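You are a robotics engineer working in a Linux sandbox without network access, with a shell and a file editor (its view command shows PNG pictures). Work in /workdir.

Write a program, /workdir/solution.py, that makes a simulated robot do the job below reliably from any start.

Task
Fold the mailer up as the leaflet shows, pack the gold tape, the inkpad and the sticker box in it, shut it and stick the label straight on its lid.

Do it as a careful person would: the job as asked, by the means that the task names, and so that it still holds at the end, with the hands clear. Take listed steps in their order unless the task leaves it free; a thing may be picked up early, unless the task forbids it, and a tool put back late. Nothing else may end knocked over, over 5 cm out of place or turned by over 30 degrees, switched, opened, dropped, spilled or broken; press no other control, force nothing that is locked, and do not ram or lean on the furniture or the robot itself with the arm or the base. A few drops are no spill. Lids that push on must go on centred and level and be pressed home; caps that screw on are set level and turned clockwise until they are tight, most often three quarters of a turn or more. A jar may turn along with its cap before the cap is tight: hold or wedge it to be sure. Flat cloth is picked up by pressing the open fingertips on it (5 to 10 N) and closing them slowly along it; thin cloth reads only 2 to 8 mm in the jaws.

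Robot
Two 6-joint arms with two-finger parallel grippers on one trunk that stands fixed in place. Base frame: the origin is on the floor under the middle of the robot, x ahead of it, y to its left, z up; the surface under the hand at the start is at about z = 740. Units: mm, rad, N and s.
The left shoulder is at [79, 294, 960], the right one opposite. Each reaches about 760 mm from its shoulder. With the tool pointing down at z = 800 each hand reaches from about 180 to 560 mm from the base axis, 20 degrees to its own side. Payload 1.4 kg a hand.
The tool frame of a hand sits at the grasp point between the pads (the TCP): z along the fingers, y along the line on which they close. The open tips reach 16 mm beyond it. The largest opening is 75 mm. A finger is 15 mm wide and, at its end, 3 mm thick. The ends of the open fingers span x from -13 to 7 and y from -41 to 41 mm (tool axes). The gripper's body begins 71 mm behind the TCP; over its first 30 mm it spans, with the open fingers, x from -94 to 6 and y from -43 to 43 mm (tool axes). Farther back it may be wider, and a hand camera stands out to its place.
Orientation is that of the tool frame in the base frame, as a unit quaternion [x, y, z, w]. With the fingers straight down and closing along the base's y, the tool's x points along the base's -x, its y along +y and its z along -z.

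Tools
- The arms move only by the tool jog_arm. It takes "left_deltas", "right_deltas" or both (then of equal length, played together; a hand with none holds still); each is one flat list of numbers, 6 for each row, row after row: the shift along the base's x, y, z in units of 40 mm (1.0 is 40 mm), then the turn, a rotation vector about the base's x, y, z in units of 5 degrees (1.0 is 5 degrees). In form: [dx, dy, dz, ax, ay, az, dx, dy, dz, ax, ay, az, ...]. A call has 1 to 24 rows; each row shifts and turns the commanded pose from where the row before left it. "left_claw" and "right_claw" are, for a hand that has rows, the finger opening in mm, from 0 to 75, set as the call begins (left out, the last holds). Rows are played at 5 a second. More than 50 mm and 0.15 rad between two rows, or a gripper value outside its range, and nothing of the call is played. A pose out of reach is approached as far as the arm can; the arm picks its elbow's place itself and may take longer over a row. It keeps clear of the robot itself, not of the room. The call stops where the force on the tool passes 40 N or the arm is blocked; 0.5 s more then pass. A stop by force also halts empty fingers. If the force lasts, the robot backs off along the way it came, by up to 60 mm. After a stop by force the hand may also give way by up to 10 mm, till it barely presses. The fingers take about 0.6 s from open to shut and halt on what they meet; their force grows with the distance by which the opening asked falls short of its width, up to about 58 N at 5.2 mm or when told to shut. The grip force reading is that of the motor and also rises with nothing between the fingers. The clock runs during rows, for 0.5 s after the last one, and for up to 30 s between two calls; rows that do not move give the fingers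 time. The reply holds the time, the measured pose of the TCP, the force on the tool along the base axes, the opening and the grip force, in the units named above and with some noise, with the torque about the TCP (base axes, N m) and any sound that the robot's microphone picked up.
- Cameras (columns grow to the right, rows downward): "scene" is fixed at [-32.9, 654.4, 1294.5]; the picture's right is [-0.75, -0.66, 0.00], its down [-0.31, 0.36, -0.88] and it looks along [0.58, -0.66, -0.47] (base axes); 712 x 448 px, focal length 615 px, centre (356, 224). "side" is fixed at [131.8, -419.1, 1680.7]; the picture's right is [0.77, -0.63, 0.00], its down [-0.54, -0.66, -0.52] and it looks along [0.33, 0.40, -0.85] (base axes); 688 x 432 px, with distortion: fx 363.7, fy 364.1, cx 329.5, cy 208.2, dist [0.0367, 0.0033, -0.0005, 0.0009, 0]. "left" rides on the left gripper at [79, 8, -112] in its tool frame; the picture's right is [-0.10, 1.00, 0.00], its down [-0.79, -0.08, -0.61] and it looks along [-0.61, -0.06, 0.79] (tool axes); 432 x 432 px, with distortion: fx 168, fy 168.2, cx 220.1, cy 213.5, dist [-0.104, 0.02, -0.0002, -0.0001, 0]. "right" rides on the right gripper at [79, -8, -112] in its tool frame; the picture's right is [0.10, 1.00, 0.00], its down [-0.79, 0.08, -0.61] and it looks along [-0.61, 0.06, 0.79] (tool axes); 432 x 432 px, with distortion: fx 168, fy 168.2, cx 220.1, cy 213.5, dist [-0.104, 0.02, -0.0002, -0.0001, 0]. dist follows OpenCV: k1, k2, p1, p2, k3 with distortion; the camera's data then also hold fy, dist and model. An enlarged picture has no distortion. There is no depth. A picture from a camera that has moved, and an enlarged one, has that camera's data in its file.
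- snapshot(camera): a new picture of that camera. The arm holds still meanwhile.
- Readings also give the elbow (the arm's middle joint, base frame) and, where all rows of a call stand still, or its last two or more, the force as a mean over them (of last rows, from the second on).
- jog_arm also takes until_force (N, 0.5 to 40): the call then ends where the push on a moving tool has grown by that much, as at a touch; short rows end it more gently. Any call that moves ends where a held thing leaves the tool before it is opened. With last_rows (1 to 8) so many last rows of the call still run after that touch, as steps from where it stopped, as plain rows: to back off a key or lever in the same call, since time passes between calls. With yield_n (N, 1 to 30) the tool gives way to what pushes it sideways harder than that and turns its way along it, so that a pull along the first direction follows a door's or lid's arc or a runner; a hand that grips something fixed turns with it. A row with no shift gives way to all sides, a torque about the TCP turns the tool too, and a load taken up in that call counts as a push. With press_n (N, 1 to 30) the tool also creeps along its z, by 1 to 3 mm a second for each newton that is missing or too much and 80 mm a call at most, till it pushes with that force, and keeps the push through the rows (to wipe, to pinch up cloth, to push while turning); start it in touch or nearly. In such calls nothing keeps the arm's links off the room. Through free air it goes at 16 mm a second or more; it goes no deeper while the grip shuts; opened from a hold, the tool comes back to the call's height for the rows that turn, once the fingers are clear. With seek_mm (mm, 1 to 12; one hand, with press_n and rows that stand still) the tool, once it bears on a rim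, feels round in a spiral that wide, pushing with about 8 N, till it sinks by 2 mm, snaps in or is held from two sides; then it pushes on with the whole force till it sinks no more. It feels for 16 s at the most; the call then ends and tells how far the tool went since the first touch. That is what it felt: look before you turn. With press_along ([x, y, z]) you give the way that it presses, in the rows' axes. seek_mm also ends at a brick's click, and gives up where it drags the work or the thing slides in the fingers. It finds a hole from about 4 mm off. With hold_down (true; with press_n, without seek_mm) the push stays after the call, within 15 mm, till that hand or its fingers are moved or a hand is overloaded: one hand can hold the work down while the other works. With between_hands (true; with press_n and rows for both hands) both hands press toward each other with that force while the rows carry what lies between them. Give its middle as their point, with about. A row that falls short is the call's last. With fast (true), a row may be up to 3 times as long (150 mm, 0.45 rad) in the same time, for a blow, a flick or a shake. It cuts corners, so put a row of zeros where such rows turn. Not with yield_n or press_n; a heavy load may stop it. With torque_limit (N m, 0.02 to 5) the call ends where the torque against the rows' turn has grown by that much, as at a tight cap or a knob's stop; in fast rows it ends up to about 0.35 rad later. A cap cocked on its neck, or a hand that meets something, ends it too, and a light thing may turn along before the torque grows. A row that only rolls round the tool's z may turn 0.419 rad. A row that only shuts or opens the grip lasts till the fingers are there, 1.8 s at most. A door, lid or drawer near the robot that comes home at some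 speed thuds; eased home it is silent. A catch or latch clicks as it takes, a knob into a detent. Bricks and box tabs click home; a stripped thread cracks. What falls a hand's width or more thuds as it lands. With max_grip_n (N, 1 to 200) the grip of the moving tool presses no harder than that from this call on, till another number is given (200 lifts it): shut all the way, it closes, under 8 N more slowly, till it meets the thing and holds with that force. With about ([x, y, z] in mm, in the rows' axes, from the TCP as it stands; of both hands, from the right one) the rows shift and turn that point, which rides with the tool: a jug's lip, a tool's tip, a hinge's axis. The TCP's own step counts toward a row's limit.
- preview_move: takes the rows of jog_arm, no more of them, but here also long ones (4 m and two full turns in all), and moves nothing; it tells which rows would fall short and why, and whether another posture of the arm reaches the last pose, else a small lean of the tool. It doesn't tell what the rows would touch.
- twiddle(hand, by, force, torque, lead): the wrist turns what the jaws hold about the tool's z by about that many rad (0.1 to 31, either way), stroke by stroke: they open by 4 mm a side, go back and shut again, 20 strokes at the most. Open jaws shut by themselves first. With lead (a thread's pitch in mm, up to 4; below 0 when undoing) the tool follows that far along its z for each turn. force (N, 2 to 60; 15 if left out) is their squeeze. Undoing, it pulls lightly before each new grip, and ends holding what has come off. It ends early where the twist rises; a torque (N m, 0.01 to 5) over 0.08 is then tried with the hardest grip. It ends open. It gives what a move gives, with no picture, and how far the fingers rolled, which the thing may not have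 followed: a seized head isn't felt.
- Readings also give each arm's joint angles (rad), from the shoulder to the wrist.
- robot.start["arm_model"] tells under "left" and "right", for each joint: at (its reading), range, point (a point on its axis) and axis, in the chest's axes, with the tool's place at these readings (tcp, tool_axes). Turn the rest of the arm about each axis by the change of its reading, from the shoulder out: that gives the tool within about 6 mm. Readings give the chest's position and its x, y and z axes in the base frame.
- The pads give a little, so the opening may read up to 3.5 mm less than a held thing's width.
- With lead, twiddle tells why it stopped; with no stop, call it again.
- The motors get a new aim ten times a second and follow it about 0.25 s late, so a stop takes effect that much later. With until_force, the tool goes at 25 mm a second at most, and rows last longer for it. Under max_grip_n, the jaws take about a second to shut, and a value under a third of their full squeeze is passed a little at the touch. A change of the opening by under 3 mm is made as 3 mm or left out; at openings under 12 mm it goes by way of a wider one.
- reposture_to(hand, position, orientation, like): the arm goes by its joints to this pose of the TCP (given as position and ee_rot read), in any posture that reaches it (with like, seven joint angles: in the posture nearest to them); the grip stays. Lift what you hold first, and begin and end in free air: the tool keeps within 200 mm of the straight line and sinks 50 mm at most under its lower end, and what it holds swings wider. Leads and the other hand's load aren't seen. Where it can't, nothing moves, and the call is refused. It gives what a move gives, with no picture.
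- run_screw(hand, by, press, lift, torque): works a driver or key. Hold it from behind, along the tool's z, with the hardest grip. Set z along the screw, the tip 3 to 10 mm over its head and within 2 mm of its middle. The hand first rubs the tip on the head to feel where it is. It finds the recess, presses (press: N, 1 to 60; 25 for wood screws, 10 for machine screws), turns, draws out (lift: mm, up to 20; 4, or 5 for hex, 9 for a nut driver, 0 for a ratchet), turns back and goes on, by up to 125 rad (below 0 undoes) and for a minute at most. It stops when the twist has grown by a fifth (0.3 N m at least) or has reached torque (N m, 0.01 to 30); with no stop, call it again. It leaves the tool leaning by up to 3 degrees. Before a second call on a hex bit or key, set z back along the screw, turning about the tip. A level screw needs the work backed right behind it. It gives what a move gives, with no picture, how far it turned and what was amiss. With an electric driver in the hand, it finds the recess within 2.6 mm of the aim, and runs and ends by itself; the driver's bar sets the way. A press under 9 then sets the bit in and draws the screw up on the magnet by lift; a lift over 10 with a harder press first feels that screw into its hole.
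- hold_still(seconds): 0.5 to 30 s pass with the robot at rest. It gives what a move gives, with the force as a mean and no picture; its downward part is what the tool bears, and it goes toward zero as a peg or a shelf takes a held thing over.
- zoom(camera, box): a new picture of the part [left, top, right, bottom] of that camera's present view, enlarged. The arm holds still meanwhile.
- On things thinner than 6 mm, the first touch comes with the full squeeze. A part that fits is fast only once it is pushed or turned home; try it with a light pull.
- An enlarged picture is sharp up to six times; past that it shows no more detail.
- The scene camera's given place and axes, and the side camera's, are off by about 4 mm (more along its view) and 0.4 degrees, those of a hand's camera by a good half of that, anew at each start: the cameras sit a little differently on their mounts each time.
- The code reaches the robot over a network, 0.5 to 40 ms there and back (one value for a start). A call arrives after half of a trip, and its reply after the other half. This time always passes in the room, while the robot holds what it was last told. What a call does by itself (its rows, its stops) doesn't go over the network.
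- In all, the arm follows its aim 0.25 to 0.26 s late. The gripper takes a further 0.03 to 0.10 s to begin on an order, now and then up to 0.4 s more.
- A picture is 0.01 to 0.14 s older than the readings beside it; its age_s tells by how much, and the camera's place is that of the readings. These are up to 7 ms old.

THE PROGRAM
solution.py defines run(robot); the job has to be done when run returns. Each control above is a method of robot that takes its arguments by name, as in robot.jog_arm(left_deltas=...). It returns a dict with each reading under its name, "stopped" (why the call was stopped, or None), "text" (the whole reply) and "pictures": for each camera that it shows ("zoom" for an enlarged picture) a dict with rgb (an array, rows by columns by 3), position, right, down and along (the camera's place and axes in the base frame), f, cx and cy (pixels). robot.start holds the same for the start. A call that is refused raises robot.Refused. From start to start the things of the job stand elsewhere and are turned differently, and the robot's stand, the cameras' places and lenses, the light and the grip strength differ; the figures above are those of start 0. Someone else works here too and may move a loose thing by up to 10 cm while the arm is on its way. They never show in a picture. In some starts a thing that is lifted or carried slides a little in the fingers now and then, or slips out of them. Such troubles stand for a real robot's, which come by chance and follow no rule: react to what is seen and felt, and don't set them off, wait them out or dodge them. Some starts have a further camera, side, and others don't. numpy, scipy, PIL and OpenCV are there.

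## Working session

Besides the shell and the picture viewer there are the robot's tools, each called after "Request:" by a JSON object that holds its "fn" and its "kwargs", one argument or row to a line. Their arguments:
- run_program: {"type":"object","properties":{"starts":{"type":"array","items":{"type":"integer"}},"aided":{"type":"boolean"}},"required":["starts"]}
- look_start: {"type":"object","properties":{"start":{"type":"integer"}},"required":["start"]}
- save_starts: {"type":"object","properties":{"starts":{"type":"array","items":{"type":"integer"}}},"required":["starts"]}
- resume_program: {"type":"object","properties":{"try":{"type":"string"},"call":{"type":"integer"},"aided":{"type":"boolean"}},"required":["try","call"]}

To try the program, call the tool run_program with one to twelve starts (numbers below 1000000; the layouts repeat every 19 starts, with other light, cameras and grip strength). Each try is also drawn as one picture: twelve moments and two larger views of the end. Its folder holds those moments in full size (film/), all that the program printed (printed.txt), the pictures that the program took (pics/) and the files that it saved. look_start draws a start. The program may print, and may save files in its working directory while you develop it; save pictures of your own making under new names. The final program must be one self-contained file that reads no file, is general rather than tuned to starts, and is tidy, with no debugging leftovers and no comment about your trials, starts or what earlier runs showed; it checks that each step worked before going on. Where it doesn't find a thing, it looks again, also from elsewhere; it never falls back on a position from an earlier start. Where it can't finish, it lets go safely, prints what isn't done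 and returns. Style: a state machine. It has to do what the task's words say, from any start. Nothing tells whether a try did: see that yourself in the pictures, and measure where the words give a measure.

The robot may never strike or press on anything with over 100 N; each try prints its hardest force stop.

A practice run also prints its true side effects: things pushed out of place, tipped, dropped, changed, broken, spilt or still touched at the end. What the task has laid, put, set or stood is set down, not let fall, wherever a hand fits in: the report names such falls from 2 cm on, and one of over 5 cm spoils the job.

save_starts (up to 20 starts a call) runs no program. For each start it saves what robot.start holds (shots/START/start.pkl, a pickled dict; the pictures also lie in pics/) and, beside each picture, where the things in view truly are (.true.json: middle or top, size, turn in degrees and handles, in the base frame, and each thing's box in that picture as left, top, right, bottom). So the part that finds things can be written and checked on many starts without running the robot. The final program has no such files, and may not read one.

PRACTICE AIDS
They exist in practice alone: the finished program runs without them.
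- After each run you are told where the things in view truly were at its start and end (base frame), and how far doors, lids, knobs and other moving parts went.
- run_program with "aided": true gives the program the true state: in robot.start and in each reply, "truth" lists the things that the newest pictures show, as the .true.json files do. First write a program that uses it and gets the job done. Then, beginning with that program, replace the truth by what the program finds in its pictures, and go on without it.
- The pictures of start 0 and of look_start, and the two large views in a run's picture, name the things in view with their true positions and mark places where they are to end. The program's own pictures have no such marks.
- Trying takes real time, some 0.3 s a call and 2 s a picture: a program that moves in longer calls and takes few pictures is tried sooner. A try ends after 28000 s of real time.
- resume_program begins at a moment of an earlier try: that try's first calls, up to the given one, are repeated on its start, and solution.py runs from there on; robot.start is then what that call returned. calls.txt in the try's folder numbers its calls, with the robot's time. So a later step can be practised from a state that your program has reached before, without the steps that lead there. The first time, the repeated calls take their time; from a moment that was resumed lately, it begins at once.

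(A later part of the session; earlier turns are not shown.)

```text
start 118: the program ran to its end; ended at 1457 s after 776 calls; force stops 0; side effects: none; picture: runs/103_start118/film.png
truly, at the start (base frame, mm): mailer middle [262.0, -26.0, 753.0], turned -89.0 degrees; gold tape middle [516.0, 194.0, 760.0], turned 162.0 degrees; mailer inside top [266.0, -26.0, 755.0], turned -89.0 degrees; inkpad middle [422.0, 306.0, 760.0], turned -100.0 degrees; sticker box middle [480.0, 290.0, 760.0], turned 177.0 degrees; label middle [371.0, -314.0, 827.0], turned -89.0 degrees; mailer right outer wall middle [264.0, -142.0, 753.0], turned to 0.0 degrees (shut 90.0, open 0.0); mailer right front ear middle [188.0, -137.0, 753.0], turned to -0.0 degrees (shut 90.0, open 0.0); mailer right wall top middle [265.0, -171.0, 753.0], turned to -0.0 degrees (shut 90.0, open 0.0); mailer front wall middle [185.0, -27.0, 753.0], turned to 0.0 degrees (shut 90.0, open 0.0); mailer right back ear middle [340.0, -134.0, 753.0], turned to 0.0 degrees (shut 90.0, open 0.0); mailer back wall middle [339.0, -24.0, 753.0], turned to -0.0 degrees (shut 90.0, open 0.0); blue project board middle [335.0, -25.0, 746.0], turned -89.0 degrees; mailer right inner wall middle [265.0, -199.0, 753.0], turned to -0.0 degrees (shut 90.0, open 0.0); mailer right lid wing middle [417.0, -121.0, 753.0], turned to 0.0 degrees (shut 90.0, open 0.0); mailer lid middle [415.0, -23.0, 753.0], turned to -0.0 degrees (shut 90.0, open 0.0)
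truly, at the end (base frame, mm): mailer middle [402.0, 21.0, 753.0], turned -95.0 degrees; gold tape middle [396.0, -24.0, 763.0], turned 94.0 degrees; mailer inside top [406.0, 21.0, 755.0], turned -95.0 degrees; inkpad middle [401.0, 20.0, 763.0], turned 173.0 degrees; sticker box middle [404.0, 64.0, 763.0], turned 82.0 degrees; label middle [400.0, 23.0, 804.0], turned -97.0 degrees; mailer right wall top middle [394.0, -66.0, 804.0], turned to 92.7 degrees (shut 90.0, open 0.0); mailer left wall top middle [410.0, 108.0, 804.0], turned to 91.8 degrees (shut 90.0, open 0.0); mailer right front ear middle [364.0, -64.0, 778.0], turned to 89.4 degrees (shut 90.0, open 0.0); mailer left front ear middle [380.0, 111.0, 778.0], turned to 89.4 degrees (shut 90.0, open 0.0); mailer left outer wall middle [410.0, 112.0, 779.0], turned to 89.4 degrees (shut 90.0, open 0.0); mailer right outer wall middle [393.0, -70.0, 779.0], turned to 89.5 degrees (shut 90.0, open 0.0); mailer right lid wing middle [395.0, -59.0, 784.0], turned to 88.7 degrees (shut 90.0, open 0.0); mailer left inner wall middle [409.0, 105.0, 780.0], turned to 87.4 degrees (shut 90.0, open 0.0); mailer right inner wall middle [394.0, -63.0, 779.0], turned to 86.5 degrees (shut 90.0, open 0.0); mailer left lid wing middle [409.0, 99.0, 784.0], turned to 92.7 degrees (shut 90.0, open 0.0)
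truly, parts that move: mailer right outer wall turns from 90 (shut) to 0 (open) degrees: 0 at the start, 0 to 90.5 on the way, 89.5 at the end; mailer right front ear turns from 90 (shut) to 0 (open) degrees: -0 at the start, -14.1 to 147.6 on the way, 89.4 at the end; mailer right wall top turns from 90 (shut) to 0 (open) degrees: -0 at the start, -0 to 99.6 on the way, 92.7 at the end; mailer front wall turns from 90 (shut) to 0 (open) degrees: 0 at the start, 0 to 141.3 on the way, 89.2 at the end; mailer right back ear turns from 90 (shut) to 0 (open) degrees: 0 at the start, -25 to 140.1 on the way, 89.4 at the end; mailer back wall turns from 90 (shut) to 0 (open) degrees: -0 at the start, -0 to 146.9 on the way, 91.3 at the end; mailer right inner wall turns from 90 (shut) to 0 (open) degrees: -0 at the start, -0 to 106.3 on the way, 86.5 at the end; mailer right lid wing turns from 90 (shut) to 0 (open) degrees: 0 at the start, -0.2 to 146.1 on the way, 88.7 at the end
left wing: the crease of the left wing stays at 82 degrees
left wing: the crease of the left wing stays at 76 degrees

start 122: the program ran to its end; ended at 1069 s after 526 calls; force stops 0; side effects: none; picture: runs/103_start122/film.png
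truly, at the start (base frame, mm): mailer middle [315.0, 128.0, 753.0], turned -90.0 degrees; gold tape middle [540.0, 476.0, 760.0], turned 146.0 degrees; mailer inside top [319.0, 128.0, 755.0], turned -90.0 degrees; inkpad middle [412.0, 494.0, 760.0], turned -84.0 degrees; sticker box middle [542.0, 311.0, 760.0], turned -161.0 degrees; label middle [420.0, -161.0, 827.0], turned -90.0 degrees; mailer right front ear middle [240.0, 18.0, 753.0], turned to -0.0 degrees (shut 90.0, open 0.0); mailer right outer wall middle [315.0, 12.0, 753.0], turned to 0.0 degrees (shut 90.0, open 0.0); mailer right wall top middle [315.0, -17.0, 753.0], turned to -0.0 degrees (shut 90.0, open 0.0); mailer right inner wall middle [315.0, -45.0, 753.0], turned to -0.0 degrees (shut 90.0, open 0.0); mailer front wall middle [238.0, 128.0, 753.0], turned to 0.0 degrees (shut 90.0, open 0.0); mailer right back ear middle [391.0, 19.0, 753.0], turned to 0.0 degrees (shut 90.0, open 0.0); mailer back wall middle [392.0, 129.0, 753.0], turned to -0.0 degrees (shut 90.0, open 0.0); blue project board middle [388.0, 129.0, 746.0], turned -90.0 degrees; mailer left front ear middle [238.0, 238.0, 753.0], turned to -0.0 degrees (shut 90.0, open 0.0); mailer left inner wall middle [314.0, 302.0, 753.0], turned to -0.0 degrees (shut 90.0, open 0.0)
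truly, at the end (base frame, mm): mailer middle [377.0, 52.0, 753.0], turned -102.0 degrees; gold tape middle [540.0, 476.0, 760.0], turned 146.0 degrees; mailer inside top [381.0, 52.0, 755.0], turned -102.0 degrees; inkpad middle [412.0, 493.0, 760.0], turned -84.0 degrees; sticker box middle [542.0, 311.0, 760.0], turned -161.0 degrees; label middle [420.0, -162.0, 827.0], turned -90.0 degrees; mailer left lid wing middle [445.0, 138.0, 855.0], turned to 1.4 degrees (shut 90.0, open 0.0); mailer left wall top middle [395.0, 138.0, 805.0], turned to 79.8 degrees (shut 90.0, open 0.0); mailer right lid wing middle [406.0, -53.0, 855.0], turned to -0.6 degrees (shut 90.0, open 0.0); mailer left front ear middle [366.0, 144.0, 778.0], turned to 89.4 degrees (shut 90.0, open 0.0); mailer left outer wall middle [395.0, 142.0, 779.0], turned to 89.5 degrees (shut 90.0, open 0.0); mailer left inner wall middle [394.0, 135.0, 781.0], turned to 99.3 degrees (shut 90.0, open 0.0); mailer right front ear middle [302.0, -44.0, 778.0], turned to -5.6 degrees (shut 90.0, open 0.0); mailer right inner wall middle [342.0, -117.0, 755.0], turned to -0.0 degrees (shut 90.0, open 0.0); mailer left back ear middle [423.0, 132.0, 777.0], turned to 89.4 degrees (shut 90.0, open 0.0); mailer right wall top middle [348.0, -90.0, 754.0], turned to -0.0 degrees (shut 90.0, open 0.0)
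truly, parts that move: mailer right front ear turns from 90 (shut) to 0 (open) degrees: -0 at the start, -17.7 to -0 on the way, -5.6 at the end; mailer right outer wall turns from 90 (shut) to 0 (open) degrees: 0 at the start, 0 to 1.8 on the way, 0.8 at the end; mailer right wall top turns from 90 (shut) to 0 (open) degrees: -0 at the start, -0 to -0 on the way, -0 at the end; mailer right inner wall turns from 90 (shut) to 0 (open) degrees: -0 at the start, -0 to -0 on the way, -0 at the end; mailer front wall turns from 90 (shut) to 0 (open) degrees: 0 at the start, 0 to 142.5 on the way, 89.9 at the end; mailer right back ear turns from 90 (shut) to 0 (open) degrees: 0 at the start, -8.1 to 0.1 on the way, -1.1 at the end; mailer back wall turns from 90 (shut) to 0 (open) degrees: -0 at the start, -0 to 140.1 on the way, 90.8 at the end; mailer left front ear turns from 90 (shut) to 0 (open) degrees: -0 at the start, -17.7 to 148.4 on the way, 89.4 at the end
raise walls: the card's edge slips off the finger
left tab: a move was stopped in row 10 (left hand): the arm was blocked; the commanded pose is now the measured one
left tab: the inner wall does not go down
left tab: the inner wall does not go down
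left tab: the inner wall does not go down
Not done: left tab, right ears, right wall, right tab, find goods, turn box, first good, second good, third good, left wing, right wing, place box, flap, lid, peel label, lay label, smooth label

start 123: the program ran to its end; ended at 1559 s after 848 calls; force stops 0; side effects: none; picture: runs/103_start123/film.png
truly, at the start (base frame, mm): mailer middle [350.0, -62.0, 753.0], turned -8.0 degrees; gold tape middle [512.0, 183.0, 760.0], turned -1.0 degrees; mailer inside top [351.0, -58.0, 755.0], turned -8.0 degrees; inkpad middle [256.0, 300.0, 760.0], turned 60.0 degrees; sticker box middle [516.0, 295.0, 760.0], turned 148.0 degrees; label middle [355.0, -280.0, 827.0], turned -92.0 degrees; mailer left front ear middle [231.0, -121.0, 753.0], turned to -0.0 degrees (shut 90.0, open 0.0); mailer left outer wall middle [235.0, -45.0, 753.0], turned to 0.0 degrees (shut 90.0, open 0.0); mailer left wall top middle [206.0, -41.0, 753.0], turned to -0.0 degrees (shut 90.0, open 0.0); mailer tuck flap middle [382.0, 160.0, 753.0], turned to -0.0 degrees (shut 90.0, open 0.0); mailer front wall middle [339.0, -138.0, 753.0], turned to 0.0 degrees (shut 90.0, open 0.0); mailer left inner wall middle [179.0, -37.0, 753.0], turned to -0.0 degrees (shut 90.0, open 0.0); mailer left back ear middle [252.0, 29.0, 753.0], turned to 0.0 degrees (shut 90.0, open 0.0); mailer left lid wing middle [275.0, 104.0, 753.0], turned to 0.0 degrees (shut 90.0, open 0.0); mailer lid middle [372.0, 89.0, 753.0], turned to -0.0 degrees (shut 90.0, open 0.0); blue project board middle [336.0, 11.0, 746.0], turned -92.0 degrees
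truly, at the end (base frame, mm): mailer middle [427.0, 78.0, 753.0], turned -93.0 degrees; gold tape middle [424.0, 33.0, 763.0], turned -65.0 degrees; mailer inside top [431.0, 77.0, 755.0], turned -93.0 degrees; inkpad middle [426.0, 125.0, 763.0], turned -92.0 degrees; sticker box middle [424.0, 81.0, 763.0], turned 88.0 degrees; label middle [429.0, 80.0, 804.0], turned -92.0 degrees; mailer right wall top middle [423.0, -10.0, 804.0], turned to 92.6 degrees (shut 90.0, open 0.0); mailer left wall top middle [432.0, 165.0, 805.0], turned to 90.0 degrees (shut 90.0, open 0.0); mailer left front ear middle [402.0, 167.0, 778.0], turned to 89.4 degrees (shut 90.0, open 0.0); mailer right front ear middle [393.0, -8.0, 778.0], turned to 89.4 degrees (shut 90.0, open 0.0); mailer right outer wall middle [423.0, -13.0, 779.0], turned to 89.5 degrees (shut 90.0, open 0.0); mailer left outer wall middle [432.0, 168.0, 779.0], turned to 89.4 degrees (shut 90.0, open 0.0); mailer left inner wall middle [431.0, 161.0, 780.0], turned to 89.2 degrees (shut 90.0, open 0.0); mailer left lid wing middle [432.0, 157.0, 784.0], turned to 88.7 degrees (shut 90.0, open 0.0); mailer right inner wall middle [423.0, -6.0, 779.0], turned to 86.6 degrees (shut 90.0, open 0.0); mailer right lid wing middle [424.0, -2.0, 784.0], turned to 90.7 degrees (shut 90.0, open 0.0)
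truly, parts that move: mailer left front ear turns from 90 (shut) to 0 (open) degrees: -0 at the start, -10.6 to 147.4 on the way, 89.4 at the end; mailer left outer wall turns from 90 (shut) to 0 (open) degrees: 0 at the start, 0 to 90.5 on the way, 89.4 at the end; mailer left wall top turns from 90 (shut) to 0 (open) degrees: -0 at the start, -0 to 99.1 on the way, 90 at the end; mailer tuck flap turns from 90 (shut) to 0 (open) degrees: -0 at the start, -0.4 to 131.4 on the way, 88.1 at the end; mailer front wall turns from 90 (shut) to 0 (open) degrees: 0 at the start, -0.1 to 139.7 on the way, 89.3 at the end; mailer left inner wall turns from 90 (shut) to 0 (open) degrees: -0 at the start, -0 to 111.3 on the way, 89.2 at the end; mailer left back ear turns from 90 (shut) to 0 (open) degrees: 0 at the start, -22.8 to 136.2 on the way, 89.4 at the end; mailer left lid wing turns from 90 (shut) to 0 (open) degrees: 0 at the start, -1 to 146.3 on the way, 88.7 at the end
first good: the gold tape has slipped out of the fingers

start 124: the program ran to its end; ended at 1616 s after 859 calls; force stops 0; side effects: none; picture: runs/103_start124/film.png
truly, at the start (base frame, mm): mailer middle [409.0, 106.0, 753.0], turned 176.0 degrees; gold tape middle [365.0, 300.0, 760.0], turned 92.0 degrees; mailer inside top [409.0, 102.0, 755.0], turned 176.0 degrees; inkpad middle [575.0, 372.0, 760.0], turned -93.0 degrees; sticker box middle [515.0, 427.0, 760.0], turned -103.0 degrees; label middle [407.0, -240.0, 827.0], turned -92.0 degrees; mailer right lid wing middle [300.0, -39.0, 753.0], turned to 0.0 degrees (shut 90.0, open 0.0); mailer right back ear middle [294.0, 39.0, 753.0], turned to 0.0 degrees (shut 90.0, open 0.0); mailer right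 wall top middle [264.0, 117.0, 753.0], turned to -0.0 degrees (shut 90.0, open 0.0); mailer right outer wall middle [293.0, 115.0, 753.0], turned to 0.0 degrees (shut 90.0, open 0.0); mailer right inner wall middle [236.0, 119.0, 753.0], turned to -0.0 degrees (shut 90.0, open 0.0); mailer lid middle [398.0, -46.0, 753.0], turned to -0.0 degrees (shut 90.0, open 0.0); mailer back wall middle [403.0, 29.0, 753.0], turned to -0.0 degrees (shut 90.0, open 0.0); blue project board middle [386.0, 51.0, 746.0], turned -92.0 degrees; mailer tuck flap middle [392.0, -117.0, 753.0], turned to -0.0 degrees (shut 90.0, open 0.0); mailer right front ear middle [306.0, 190.0, 753.0], turned to -0.0 degrees (shut 90.0, open 0.0)
truly, at the end (base frame, mm): mailer middle [430.0, 57.0, 753.0], turned -93.0 degrees; gold tape middle [427.0, 9.0, 763.0], turned 18.0 degrees; mailer inside top [434.0, 57.0, 755.0], turned -93.0 degrees; inkpad middle [427.0, 51.0, 763.0], turned 178.0 degrees; sticker box middle [428.0, 97.0, 763.0], turned 177.0 degrees; label middle [427.0, 59.0, 804.0], turned -94.0 degrees; mailer right wall top middle [426.0, -31.0, 805.0], turned to 86.1 degrees (shut 90.0, open 0.0); mailer left wall top middle [434.0, 144.0, 805.0], turned to 90.4 degrees (shut 90.0, open 0.0); mailer right front ear middle [396.0, -29.0, 778.0], turned to 89.4 degrees (shut 90.0, open 0.0); mailer left front ear middle [404.0, 146.0, 778.0], turned to 89.4 degrees (shut 90.0, open 0.0); mailer right outer wall middle [426.0, -34.0, 779.0], turned to 89.5 degrees (shut 90.0, open 0.0); mailer left outer wall middle [434.0, 148.0, 779.0], turned to 89.4 degrees (shut 90.0, open 0.0); label feeder middle [462.0, -242.0, 789.0], turned -92.0 degrees; mailer right inner wall middle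 [426.0, -27.0, 780.0], turned to 93.1 degrees (shut 90.0, open 0.0); mailer right lid wing middle [427.0, -23.0, 784.0], turned to 89.6 degrees (shut 90.0, open 0.0); mailer left inner wall middle [434.0, 141.0, 780.0], turned to 88.8 degrees (shut 90.0, open 0.0)
truly, parts that move: mailer right lid wing turns from 90 (shut) to 0 (open) degrees: 0 at the start, -0.1 to 151.4 on the way, 89.6 at the end; mailer right back ear turns from 90 (shut) to 0 (open) degrees: 0 at the start, -23 to 137.5 on the way, 89.4 at the end; mailer right wall top turns from 90 (shut) to 0 (open) degrees: -0 at the start, -0 to 99.9 on the way, 86.1 at the end; mailer right outer wall turns from 90 (shut) to 0 (open) degrees: 0 at the start, 0 to 90.5 on the way, 89.5 at the end; mailer right inner wall turns from 90 (shut) to 0 (open) degrees: -0 at the start, -0 to 109.7 on the way, 93.1 at the end; mailer lid turns from 90 (shut) to 0 (open) degrees: -0 at the start, -9.6 to 91.5 on the way, 91.4 at the end; mailer back wall turns from 90 (shut) to 0 (open) degrees: -0 at the start, -0 to 146.2 on the way, 91.2 at the end; mailer tuck flap turns from 90 (shut) to 0 (open) degrees: -0 at the start, -0.3 to 125.7 on the way, 88 at the end
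front wall: the crease of the front stays at 54 degrees
right wing: the crease of the right wing stays at 76 degrees

start 126: the program ran to its end; ended at 1434 s after 709 calls; force stops 0; side effects: none; picture: runs/103_start126/film.png
truly, at the start (base frame, mm): mailer middle [298.0, 86.0, 753.0], turned -80.0 degrees; gold tape middle [523.0, 436.0, 760.0], turned 12.0 degrees; mailer inside top [302.0, 87.0, 755.0], turned -80.0 degrees; inkpad middle [418.0, 355.0, 760.0], turned -14.0 degrees; sticker box middle [348.0, 364.0, 760.0], turned -39.0 degrees; label middle [371.0, -214.0, 827.0], turned -93.0 degrees; mailer right front ear middle [244.0, -35.0, 753.0], turned to -0.0 degrees (shut 90.0, open 0.0); mailer right outer wall middle [319.0, -29.0, 753.0], turned to 0.0 degrees (shut 90.0, open 0.0); mailer right wall top middle [324.0, -57.0, 753.0], turned to -0.0 degrees (shut 90.0, open 0.0); mailer front wall middle [223.0, 72.0, 753.0], turned to 0.0 degrees (shut 90.0, open 0.0); mailer right inner wall middle [329.0, -85.0, 753.0], turned to -0.0 degrees (shut 90.0, open 0.0); mailer right back ear middle [392.0, -8.0, 753.0], turned to 0.0 degrees (shut 90.0, open 0.0); blue project board middle [355.0, 77.0, 746.0], turned -93.0 degrees; mailer back wall middle [374.0, 100.0, 753.0], turned to -0.0 degrees (shut 90.0, open 0.0); mailer left front ear middle [204.0, 180.0, 753.0], turned to -0.0 degrees (shut 90.0, open 0.0); mailer right lid wing middle [467.0, 17.0, 753.0], turned to 0.0 degrees (shut 90.0, open 0.0)
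truly, at the end (base frame, mm): mailer middle [390.0, 69.0, 753.0], turned -90.0 degrees; gold tape middle [390.0, 20.0, 763.0], turned -78.0 degrees; mailer inside top [394.0, 69.0, 755.0], turned -90.0 degrees; inkpad middle [392.0, 61.0, 763.0], turned -91.0 degrees; sticker box middle [391.0, 110.0, 763.0], turned -90.0 degrees; label middle [371.0, -215.0, 827.0], turned -93.0 degrees; mailer left wall top middle [390.0, 157.0, 804.0], turned to 91.8 degrees (shut 90.0, open 0.0); mailer left lid wing middle [387.0, 149.0, 799.0], turned to 88.6 degrees (shut 90.0, open 0.0); mailer left front ear middle [361.0, 157.0, 778.0], turned to 89.4 degrees (shut 90.0, open 0.0); mailer left outer wall middle [390.0, 160.0, 779.0], turned to 89.4 degrees (shut 90.0, open 0.0); mailer left inner wall middle [390.0, 153.0, 780.0], turned to 87.4 degrees (shut 90.0, open 0.0); mailer right wall top middle [390.0, -19.0, 804.0], turned to 91.5 degrees (shut 90.0, open 0.0); label feeder middle [426.0, -218.0, 789.0], turned -93.0 degrees; mailer right lid wing middle [386.0, -11.0, 799.0], turned to 90.0 degrees (shut 90.0, open 0.0); mailer left back ear middle [419.0, 156.0, 777.0], turned to 89.4 degrees (shut 90.0, open 0.0); mailer right front ear middle [360.0, -19.0, 778.0], turned to 89.4 degrees (shut 90.0, open 0.0)
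truly, parts that move: mailer right front ear turns from 90 (shut) to 0 (open) degrees: -0 at the start, -14.7 to 143.7 on the way, 89.4 at the end; mailer right outer wall turns from 90 (shut) to 0 (open) degrees: 0 at the start, -0.1 to 90.5 on the way, 89.4 at the end; mailer right wall top turns from 90 (shut) to 0 (open) degrees: -0 at the start, -0 to 99.9 on the way, 91.5 at the end; mailer front wall turns from 90 (shut) to 0 (open) degrees: 0 at the start, 0 to 141.7 on the way, 89.1 at the end; mailer right inner wall turns from 90 (shut) to 0 (open) degrees: -0 at the start, -0 to 109.6 on the way, 87.7 at the end; mailer right back ear turns from 90 (shut) to 0 (open) degrees: 0 at the start, -27.8 to 141.3 on the way, 89.4 at the end; mailer back wall turns from 90 (shut) to 0 (open) degrees: -0 at the start, -0 to 148.3 on the way, 91.3 at the end; mailer left front ear turns from 90 (shut) to 0 (open) degrees: -0 at the start, -14.7 to 153.4 on the way, 89.4 at the end
raise walls: the right hand has no room for this
lid: the crease of the lid stays at 77 degrees
left wing: the left hand has no room for this
left wing: the left hand has no room for this
left wing: the left hand has no room for this
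left wing: the left hand has no room for this
Not done: left wing, right wing, place box, flap, lid, peel label, lay label, smooth label

start 127: the program ran to its end; ended at 1171 s after 663 calls; force stops 0; side effects: none; picture: runs/103_start127/film.png
truly, at the start (base frame, mm): mailer middle [470.0, 29.0, 753.0], turned -89.0 degrees; gold tape middle [732.0, 159.0, 758.0], turned 5.0 degrees; mailer inside top [474.0, 29.0, 755.0], turned -89.0 degrees; inkpad middle [580.0, 320.0, 760.0], turned 25.0 degrees; sticker box middle [505.0, 360.0, 760.0], turned -125.0 degrees; label middle [578.0, -260.0, 827.0], turned -89.0 degrees; mailer right front ear middle [396.0, -82.0, 753.0], turned to -0.0 degrees (shut 90.0, open 0.0); mailer left inner wall middle [468.0, 202.0, 753.0], turned to -0.0 degrees (shut 90.0, open 0.0); mailer left front ear middle [393.0, 138.0, 753.0], turned to -0.0 degrees (shut 90.0, open 0.0); mailer left wall top middle [468.0, 174.0, 753.0], turned to -0.0 degrees (shut 90.0, open 0.0); mailer front wall middle [393.0, 28.0, 753.0], turned to 0.0 degrees (shut 90.0, open 0.0); mailer left outer wall middle [468.0, 145.0, 753.0], turned to 0.0 degrees (shut 90.0, open 0.0); mailer right outer wall middle [472.0, -88.0, 753.0], turned to 0.0 degrees (shut 90.0, open 0.0); mailer right wall top middle [472.0, -116.0, 753.0], turned to -0.0 degrees (shut 90.0, open 0.0); mailer right inner wall middle [472.0, -144.0, 753.0], turned to -0.0 degrees (shut 90.0, open 0.0); mailer left back ear middle [544.0, 140.0, 753.0], turned to 0.0 degrees (shut 90.0, open 0.0)
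truly, at the end (base frame, mm): mailer middle [461.0, 26.0, 753.0], turned -92.0 degrees; gold tape middle [456.0, -22.0, 763.0], turned -57.0 degrees; mailer inside top [465.0, 26.0, 755.0], turned -92.0 degrees; inkpad middle [457.0, 22.0, 763.0], turned -91.0 degrees; sticker box middle [459.0, 66.0, 763.0], turned 178.0 degrees; label middle [465.0, 27.0, 804.0], turned -92.0 degrees; mailer left wall top middle [465.0, 113.0, 805.0], turned to 90.0 degrees (shut 90.0, open 0.0); mailer right wall top middle [458.0, -62.0, 804.0], turned to 92.4 degrees (shut 90.0, open 0.0); mailer left front ear middle [435.0, 114.0, 778.0], turned to 89.4 degrees (shut 90.0, open 0.0); mailer right front ear middle [429.0, -61.0, 778.0], turned to 89.4 degrees (shut 90.0, open 0.0); mailer left outer wall middle [465.0, 117.0, 779.0], turned to 89.4 degrees (shut 90.0, open 0.0); mailer right outer wall middle [458.0, -65.0, 779.0], turned to 89.5 degrees (shut 90.0, open 0.0); mailer left lid wing middle [465.0, 106.0, 784.0], turned to 88.7 degrees (shut 90.0, open 0.0); mailer left inner wall middle [464.0, 110.0, 780.0], turned to 89.2 degrees (shut 90.0, open 0.0); mailer right lid wing middle [459.0, -54.0, 784.0], turned to 88.9 degrees (shut 90.0, open 0.0); mailer right inner wall middle [458.0, -58.0, 780.0], turned to 86.8 degrees (shut 90.0, open 0.0)
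truly, parts that move: mailer right front ear turns from 90 (shut) to 0 (open) degrees: -0 at the start, -12.7 to 147.2 on the way, 89.4 at the end; mailer left inner wall turns from 90 (shut) to 0 (open) degrees: -0 at the start, -0 to 111.1 on the way, 89.2 at the end; mailer left front ear turns from 90 (shut) to 0 (open) degrees: -0 at the start, -12.7 to 151.1 on the way, 89.4 at the end; mailer left wall top turns from 90 (shut) to 0 (open) degrees: -0 at the start, -0 to 97.6 on the way, 90 at the end; mailer front wall turns from 90 (shut) to 0 (open) degrees: 0 at the start, 0 to 140.7 on the way, 89.3 at the end; mailer left outer wall turns from 90 (shut) to 0 (open) degrees: 0 at the start, 0 to 90.5 on the way, 89.4 at the end; mailer right outer wall turns from 90 (shut) to 0 (open) degrees: 0 at the start, -0.3 to 90.5 on the way, 89.5 at the end; mailer right wall top turns from 90 (shut) to 0 (open) degrees: -0 at the start, -0 to 98.9 on the way, 92.4 at the end

start 131: the program ran to its end; ended at 1376 s after 784 calls; force stops 0; side effects: none; picture: runs/103_start131/film.png
truly, at the start (base frame, mm): mailer middle [526.0, 42.0, 753.0], turned 28.0 degrees; gold tape middle [524.0, 313.0, 760.0], turned -77.0 degrees; mailer inside top [524.0, 46.0, 755.0], turned 28.0 degrees; inkpad middle [445.0, 374.0, 760.0], turned 92.0 degrees; sticker box middle [674.0, 437.0, 760.0], turned 155.0 degrees; label middle [559.0, -169.0, 827.0], turned -88.0 degrees; letter b peg middle [628.0, -463.0, 764.0], turned -180.0 degrees; letter o peg middle [628.0, -505.0, 764.0], turned -90.0 degrees; mailer tuck flap middle [419.0, 240.0, 753.0], turned to -0.0 degrees (shut 90.0, open 0.0); letter m peg middle [628.0, -547.0,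 764.0], turned -90.0 degrees; mailer left front ear middle [465.0, -76.0, 753.0], turned to -0.0 degrees (shut 90.0, open 0.0); mailer left inner wall middle [373.0, -40.0, 753.0], turned to -0.0 degrees (shut 90.0, open 0.0); letter e peg middle [670.0, -442.0, 764.0], turned 0.0 degrees; label feeder middle [614.0, -167.0, 789.0], turned -88.0 degrees; letter v peg middle [670.0, -484.0, 764.0], turned 0.0 degrees; mailer left wall top middle [398.0, -27.0, 753.0], turned to -0.0 degrees (shut 90.0, open 0.0)
truly, at the end (base frame, mm): mailer middle [409.0, 28.0, 753.0], turned -94.0 degrees; gold tape middle [407.0, 30.0, 763.0], turned -163.0 degrees; mailer inside top [413.0, 28.0, 755.0], turned -94.0 degrees; inkpad middle [409.0, 69.0, 763.0], turned -3.0 degrees; sticker box middle [402.0, -18.0, 763.0], turned 85.0 degrees; label middle [412.0, 28.0, 804.0], turned -94.0 degrees; mailer left wall top middle [414.0, 115.0, 804.0], turned to 91.8 degrees (shut 90.0, open 0.0); mailer right wall top middle [403.0, -60.0, 805.0], turned to 90.4 degrees (shut 90.0, open 0.0); mailer left front ear middle [385.0, 117.0, 778.0], turned to 89.4 degrees (shut 90.0, open 0.0); mailer right front ear middle [373.0, -58.0, 778.0], turned to 89.4 degrees (shut 90.0, open 0.0); mailer left outer wall middle [414.0, 119.0, 779.0], turned to 89.4 degrees (shut 90.0, open 0.0); mailer right outer wall middle [403.0, -63.0, 779.0], turned to 89.4 degrees (shut 90.0, open 0.0); mailer left lid wing middle [414.0, 108.0, 784.0], turned to 88.7 degrees (shut 90.0, open 0.0); mailer left inner wall middle [414.0, 112.0, 780.0], turned to 87.4 degrees (shut 90.0, open 0.0); mailer right inner wall middle [403.0, -56.0, 780.0], turned to 88.8 degrees (shut 90.0, open 0.0); mailer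 right lid wing middle [404.0, -52.0, 784.0], turned to 89.0 degrees (shut 90.0, open 0.0)
truly, parts that move: mailer tuck flap turns from 90 (shut) to 0 (open) degrees: -0 at the start, -2.4 to 123.8 on the way, 88 at the end; mailer left front ear turns from 90 (shut) to 0 (open) degrees: -0 at the start, -14.5 to 150.1 on the way, 89.4 at the end; mailer left inner wall turns from 90 (shut) to 0 (open) degrees: -0 at the start, -0 to 108.5 on the way, 87.4 at the end; mailer left wall top turns from 90 (shut) to 0 (open) degrees: -0 at the start, -0 to 97.3 on the way, 91.8 at the end; mailer lid turns from 90 (shut) to 0 (open) degrees: -0 at the start, -8.2 to 91.5 on the way, 91.5 at the end; mailer left lid wing turns from 90 (shut) to 0 (open) degrees: 0 at the start, -1 to 150.1 on the way, 88.7 at the end; mailer back wall turns from 90 (shut) to 0 (open) degrees: -0 at the start, -0 to 146.4 on the way, 91.2 at the end; mailer right lid wing turns from 90 (shut) to 0 (open) degrees: 0 at the start, 0 to 151 on the way, 89 at the end
left wing: the crease of the left wing stays at 76 degrees

start 132: the program ran to its end; ended at 1215 s after 659 calls; force stops 0; side effects: none; picture: runs/103_start132/film.png
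truly, at the start (base frame, mm): mailer middle [431.0, 55.0, 753.0], turned -104.0 degrees; gold tape middle [674.0, 172.0, 760.0], turned 73.0 degrees; mailer inside top [435.0, 54.0, 755.0], turned -104.0 degrees; inkpad middle [563.0, 386.0, 760.0], turned 44.0 degrees; sticker box middle [668.0, 253.0, 760.0], turned 131.0 degrees; label middle [524.0, -233.0, 827.0], turned -90.0 degrees; mailer left front ear middle [385.0, 180.0, 753.0], turned to -0.0 degrees (shut 90.0, open 0.0); mailer right front ear middle [331.0, -32.0, 753.0], turned to -0.0 degrees (shut 90.0, open 0.0); mailer left wall top middle [468.0, 196.0, 753.0], turned to -0.0 degrees (shut 90.0, open 0.0); mailer left inner wall middle [475.0, 223.0, 753.0], turned to -0.0 degrees (shut 90.0, open 0.0); mailer left outer wall middle [460.0, 168.0, 753.0], turned to 0.0 degrees (shut 90.0, open 0.0); mailer right outer wall middle [402.0, -58.0, 753.0], turned to 0.0 degrees (shut 90.0, open 0.0); mailer right wall top middle [395.0, -86.0, 753.0], turned to -0.0 degrees (shut 90.0, open 0.0); mailer front wall middle [357.0, 74.0, 753.0], turned to 0.0 degrees (shut 90.0, open 0.0); mailer right inner wall middle [388.0, -113.0, 753.0], turned to -0.0 degrees (shut 90.0, open 0.0); mailer right back ear middle [477.0, -70.0, 753.0], turned to 0.0 degrees (shut 90.0, open 0.0)
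truly, at the end (base frame, mm): mailer middle [430.0, 22.0, 753.0], turned -94.0 degrees; gold tape middle [429.0, 28.0, 763.0], turned 0.0 degrees; mailer inside top [434.0, 21.0, 755.0], turned -94.0 degrees; inkpad middle [430.0, 70.0, 763.0], turned -2.0 degrees; sticker box middle [427.0, -20.0, 763.0], turned -4.0 degrees; label middle [432.0, 25.0, 804.0], turned -93.0 degrees; mailer right wall top middle [424.0, -66.0, 804.0], turned to 91.0 degrees (shut 90.0, open 0.0); mailer left wall top middle [435.0, 109.0, 804.0], turned to 91.8 degrees (shut 90.0, open 0.0); mailer left front ear middle [406.0, 111.0, 778.0], turned to 89.4 degrees (shut 90.0, open 0.0); mailer right front ear middle [395.0, -64.0, 778.0], turned to 89.4 degrees (shut 90.0, open 0.0); mailer left outer wall middle [436.0, 113.0, 779.0], turned to 89.4 degrees (shut 90.0, open 0.0); mailer right outer wall middle [424.0, -69.0, 779.0], turned to 89.4 degrees (shut 90.0, open 0.0); mailer left lid wing middle [435.0, 101.0, 784.0], turned to 89.0 degrees (shut 90.0, open 0.0); mailer left inner wall middle [435.0, 105.0, 780.0], turned to 87.4 degrees (shut 90.0, open 0.0); mailer right inner wall middle [424.0, -62.0, 780.0], turned to 88.2 degrees (shut 90.0, open 0.0); mailer right lid wing middle [425.0, -57.0, 784.0], turned to 91.8 degrees (shut 90.0, open 0.0)
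truly, parts that move: mailer left front ear turns from 90 (shut) to 0 (open) degrees: -0 at the start, -15.9 to 145.2 on the way, 89.4 at the end; mailer right front ear turns from 90 (shut) to 0 (open) degrees: -0 at the start, -15.9 to 148.5 on the way, 89.4 at the end; mailer left wall top turns from 90 (shut) to 0 (open) degrees: -0 at the start, -0 to 98.8 on the way, 91.8 at the end; mailer left inner wall turns from 90 (shut) to 0 (open) degrees: -0 at the start, -0 to 102.3 on the way, 87.4 at the end; mailer left outer wall turns from 90 (shut) to 0 (open) degrees: 0 at the start, 0 to 90.5 on the way, 89.4 at the end; mailer right outer wall turns from 90 (shut) to 0 (open) degrees: 0 at the start, -0.1 to 90.5 on the way, 89.4 at the end; mailer right wall top turns from 90 (shut) to 0 (open) degrees: -0 at the start, -0 to 99.8 on the way, 91 at the end; mailer front wall turns from 90 (shut) to 0 (open) degrees: 0 at the start, 0 to 142 on the way, 89.2 at the end
left wing: the crease of the left wing stays at 78 degrees

start 129: the program ran to its end; ended at 1223 s after 653 calls; force stops 0; side effects: none; picture: runs/103_start129/film.png
truly, at the start (base frame, mm): mailer middle [318.0, 72.0, 753.0], turned -90.0 degrees; gold tape middle [471.0, 294.0, 760.0], turned 102.0 degrees; mailer inside top [322.0, 72.0, 755.0], turned -90.0 degrees; inkpad middle [396.0, 290.0, 760.0], turned -26.0 degrees; sticker box middle [547.0, 406.0, 760.0], turned -28.0 degrees; label middle [421.0, -219.0, 827.0], turned -90.0 degrees; mailer right front ear middle [242.0, -38.0, 753.0], turned to -0.0 degrees (shut 90.0, open 0.0); mailer right outer wall middle [318.0, -45.0, 753.0], turned to 0.0 degrees (shut 90.0, open 0.0); mailer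 right wall top middle [318.0, -74.0, 753.0], turned to -0.0 degrees (shut 90.0, open 0.0); mailer front wall middle [241.0, 72.0, 753.0], turned to 0.0 degrees (shut 90.0, open 0.0); mailer right inner wall middle [318.0, -102.0, 753.0], turned to -0.0 degrees (shut 90.0, open 0.0); mailer right back ear middle [393.0, -38.0, 753.0], turned to 0.0 degrees (shut 90.0, open 0.0); mailer back wall middle [395.0, 71.0, 753.0], turned to -0.0 degrees (shut 90.0, open 0.0); blue project board middle [391.0, 71.0, 746.0], turned -90.0 degrees; mailer left front ear middle [243.0, 181.0, 753.0], turned to -0.0 degrees (shut 90.0, open 0.0); mailer right lid wing middle [471.0, -27.0, 753.0], turned to 0.0 degrees (shut 90.0, open 0.0)
truly, at the end (base frame, mm): mailer middle [389.0, 26.0, 753.0], turned -92.0 degrees; gold tape middle [384.0, -22.0, 763.0], turned 28.0 degrees; mailer inside top [393.0, 26.0, 755.0], turned -92.0 degrees; inkpad middle [388.0, 25.0, 763.0], turned -92.0 degrees; sticker box middle [386.0, 74.0, 763.0], turned -91.0 degrees; label middle [391.0, 30.0, 804.0], turned -91.0 degrees; mailer left wall top middle [393.0, 114.0, 805.0], turned to 90.2 degrees (shut 90.0, open 0.0); mailer right wall top middle [386.0, -62.0, 805.0], turned to 90.2 degrees (shut 90.0, open 0.0); mailer left front ear middle [363.0, 115.0, 778.0], turned to 89.4 degrees (shut 90.0, open 0.0); mailer left outer wall middle [393.0, 117.0, 779.0], turned to 89.4 degrees (shut 90.0, open 0.0); mailer right front ear middle [356.0, -60.0, 778.0], turned to 89.4 degrees (shut 90.0, open 0.0); mailer left inner wall middle [393.0, 110.0, 780.0], turned to 89.0 degrees (shut 90.0, open 0.0); mailer left lid wing middle [393.0, 105.0, 784.0], turned to 90.3 degrees (shut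 90.0, open 0.0); mailer right outer wall middle [386.0, -65.0, 779.0], turned to 89.4 degrees (shut 90.0, open 0.0); mailer right inner wall middle [386.0, -58.0, 780.0], turned to 88.9 degrees (shut 90.0, open 0.0); mailer right lid wing middle [387.0, -54.0, 784.0], turned to 89.4 degrees (shut 90.0, open 0.0)
truly, parts that move: mailer right front ear turns from 90 (shut) to 0 (open) degrees: -0 at the start, -15.8 to 148.3 on the way, 89.4 at the end; mailer right outer wall turns from 90 (shut) to 0 (open) degrees: 0 at the start, 0 to 90.5 on the way, 89.4 at the end; mailer right wall top turns from 90 (shut) to 0 (open) degrees: -0 at the start, -0 to 99.8 on the way, 90.2 at the end; mailer front wall turns from 90 (shut) to 0 (open) degrees: 0 at the start, 0 to 141.9 on the way, 89.2 at the end; mailer right inner wall turns from 90 (shut) to 0 (open) degrees: -0 at the start, -0 to 109.3 on the way, 88.9 at the end; mailer right back ear turns from 90 (shut) to 0 (open) degrees: 0 at the start, -21.3 to 140.4 on the way, 89.4 at the end; mailer back wall turns from 90 (shut) to 0 (open) degrees: -0 at the start, -0 to 145.6 on the way, 91.3 at the end; mailer left front ear turns from 90 (shut) to 0 (open) degrees: -0 at the start, -15.8 to 148.9 on the way, 89.4 at the end
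```

```bash
cd /workdir && grep -n "^==\|TROUBLE\|^!" runs/103_start122/log.txt | tail -32 | cut -c1-200; sed -n '/== left wall/,$p' runs/103_start122/log.txt | cut -c1-330 | head -70
```

```text
1:== survey 0 t 0
9:== arrange 27 t 35
20:== raise_walls 42 t 85
24:TROUBLE <run_path>.Trouble: the card's edge slips off the finger raise_walls:1934 hoist:1907 flick:1506
26:== arrange1 121 t 218
28:== raise_walls1 121 t 218
38:== front_wall 186 t 371
45:== back_wall 219 t 429
49:== left_ears 252 t 498
61:== left_wall 308 t 622
71:== left_tab 337 t 664
77:TROUBLE <run_path>.Trouble: a move was stopped in row 10 (left hand): the arm was blocked; the commanded pose is now the measured one latch:2287 follow:1400 glide:443 play:428 send:350 take_up:363
80:== left_ears1 357 t 695
90:== left_wall1 379 t 771
98:== left_tab1 401 t 804
100:TROUBLE <run_path>.Trouble: the inner wall does not go down latch:2282
102:== left_ears2 414 t 822
112:== left_wall2 436 t 895
120:== left_tab2 458 t 929
122:TROUBLE <run_path>.Trouble: the inner wall does not go down latch:2282
124:== left_ears3 471 t 946
134:== left_wall3 491 t 1016
142:== left_tab3 513 t 1050
144:TROUBLE <run_path>.Trouble: the inner wall does not go down latch:2282
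```

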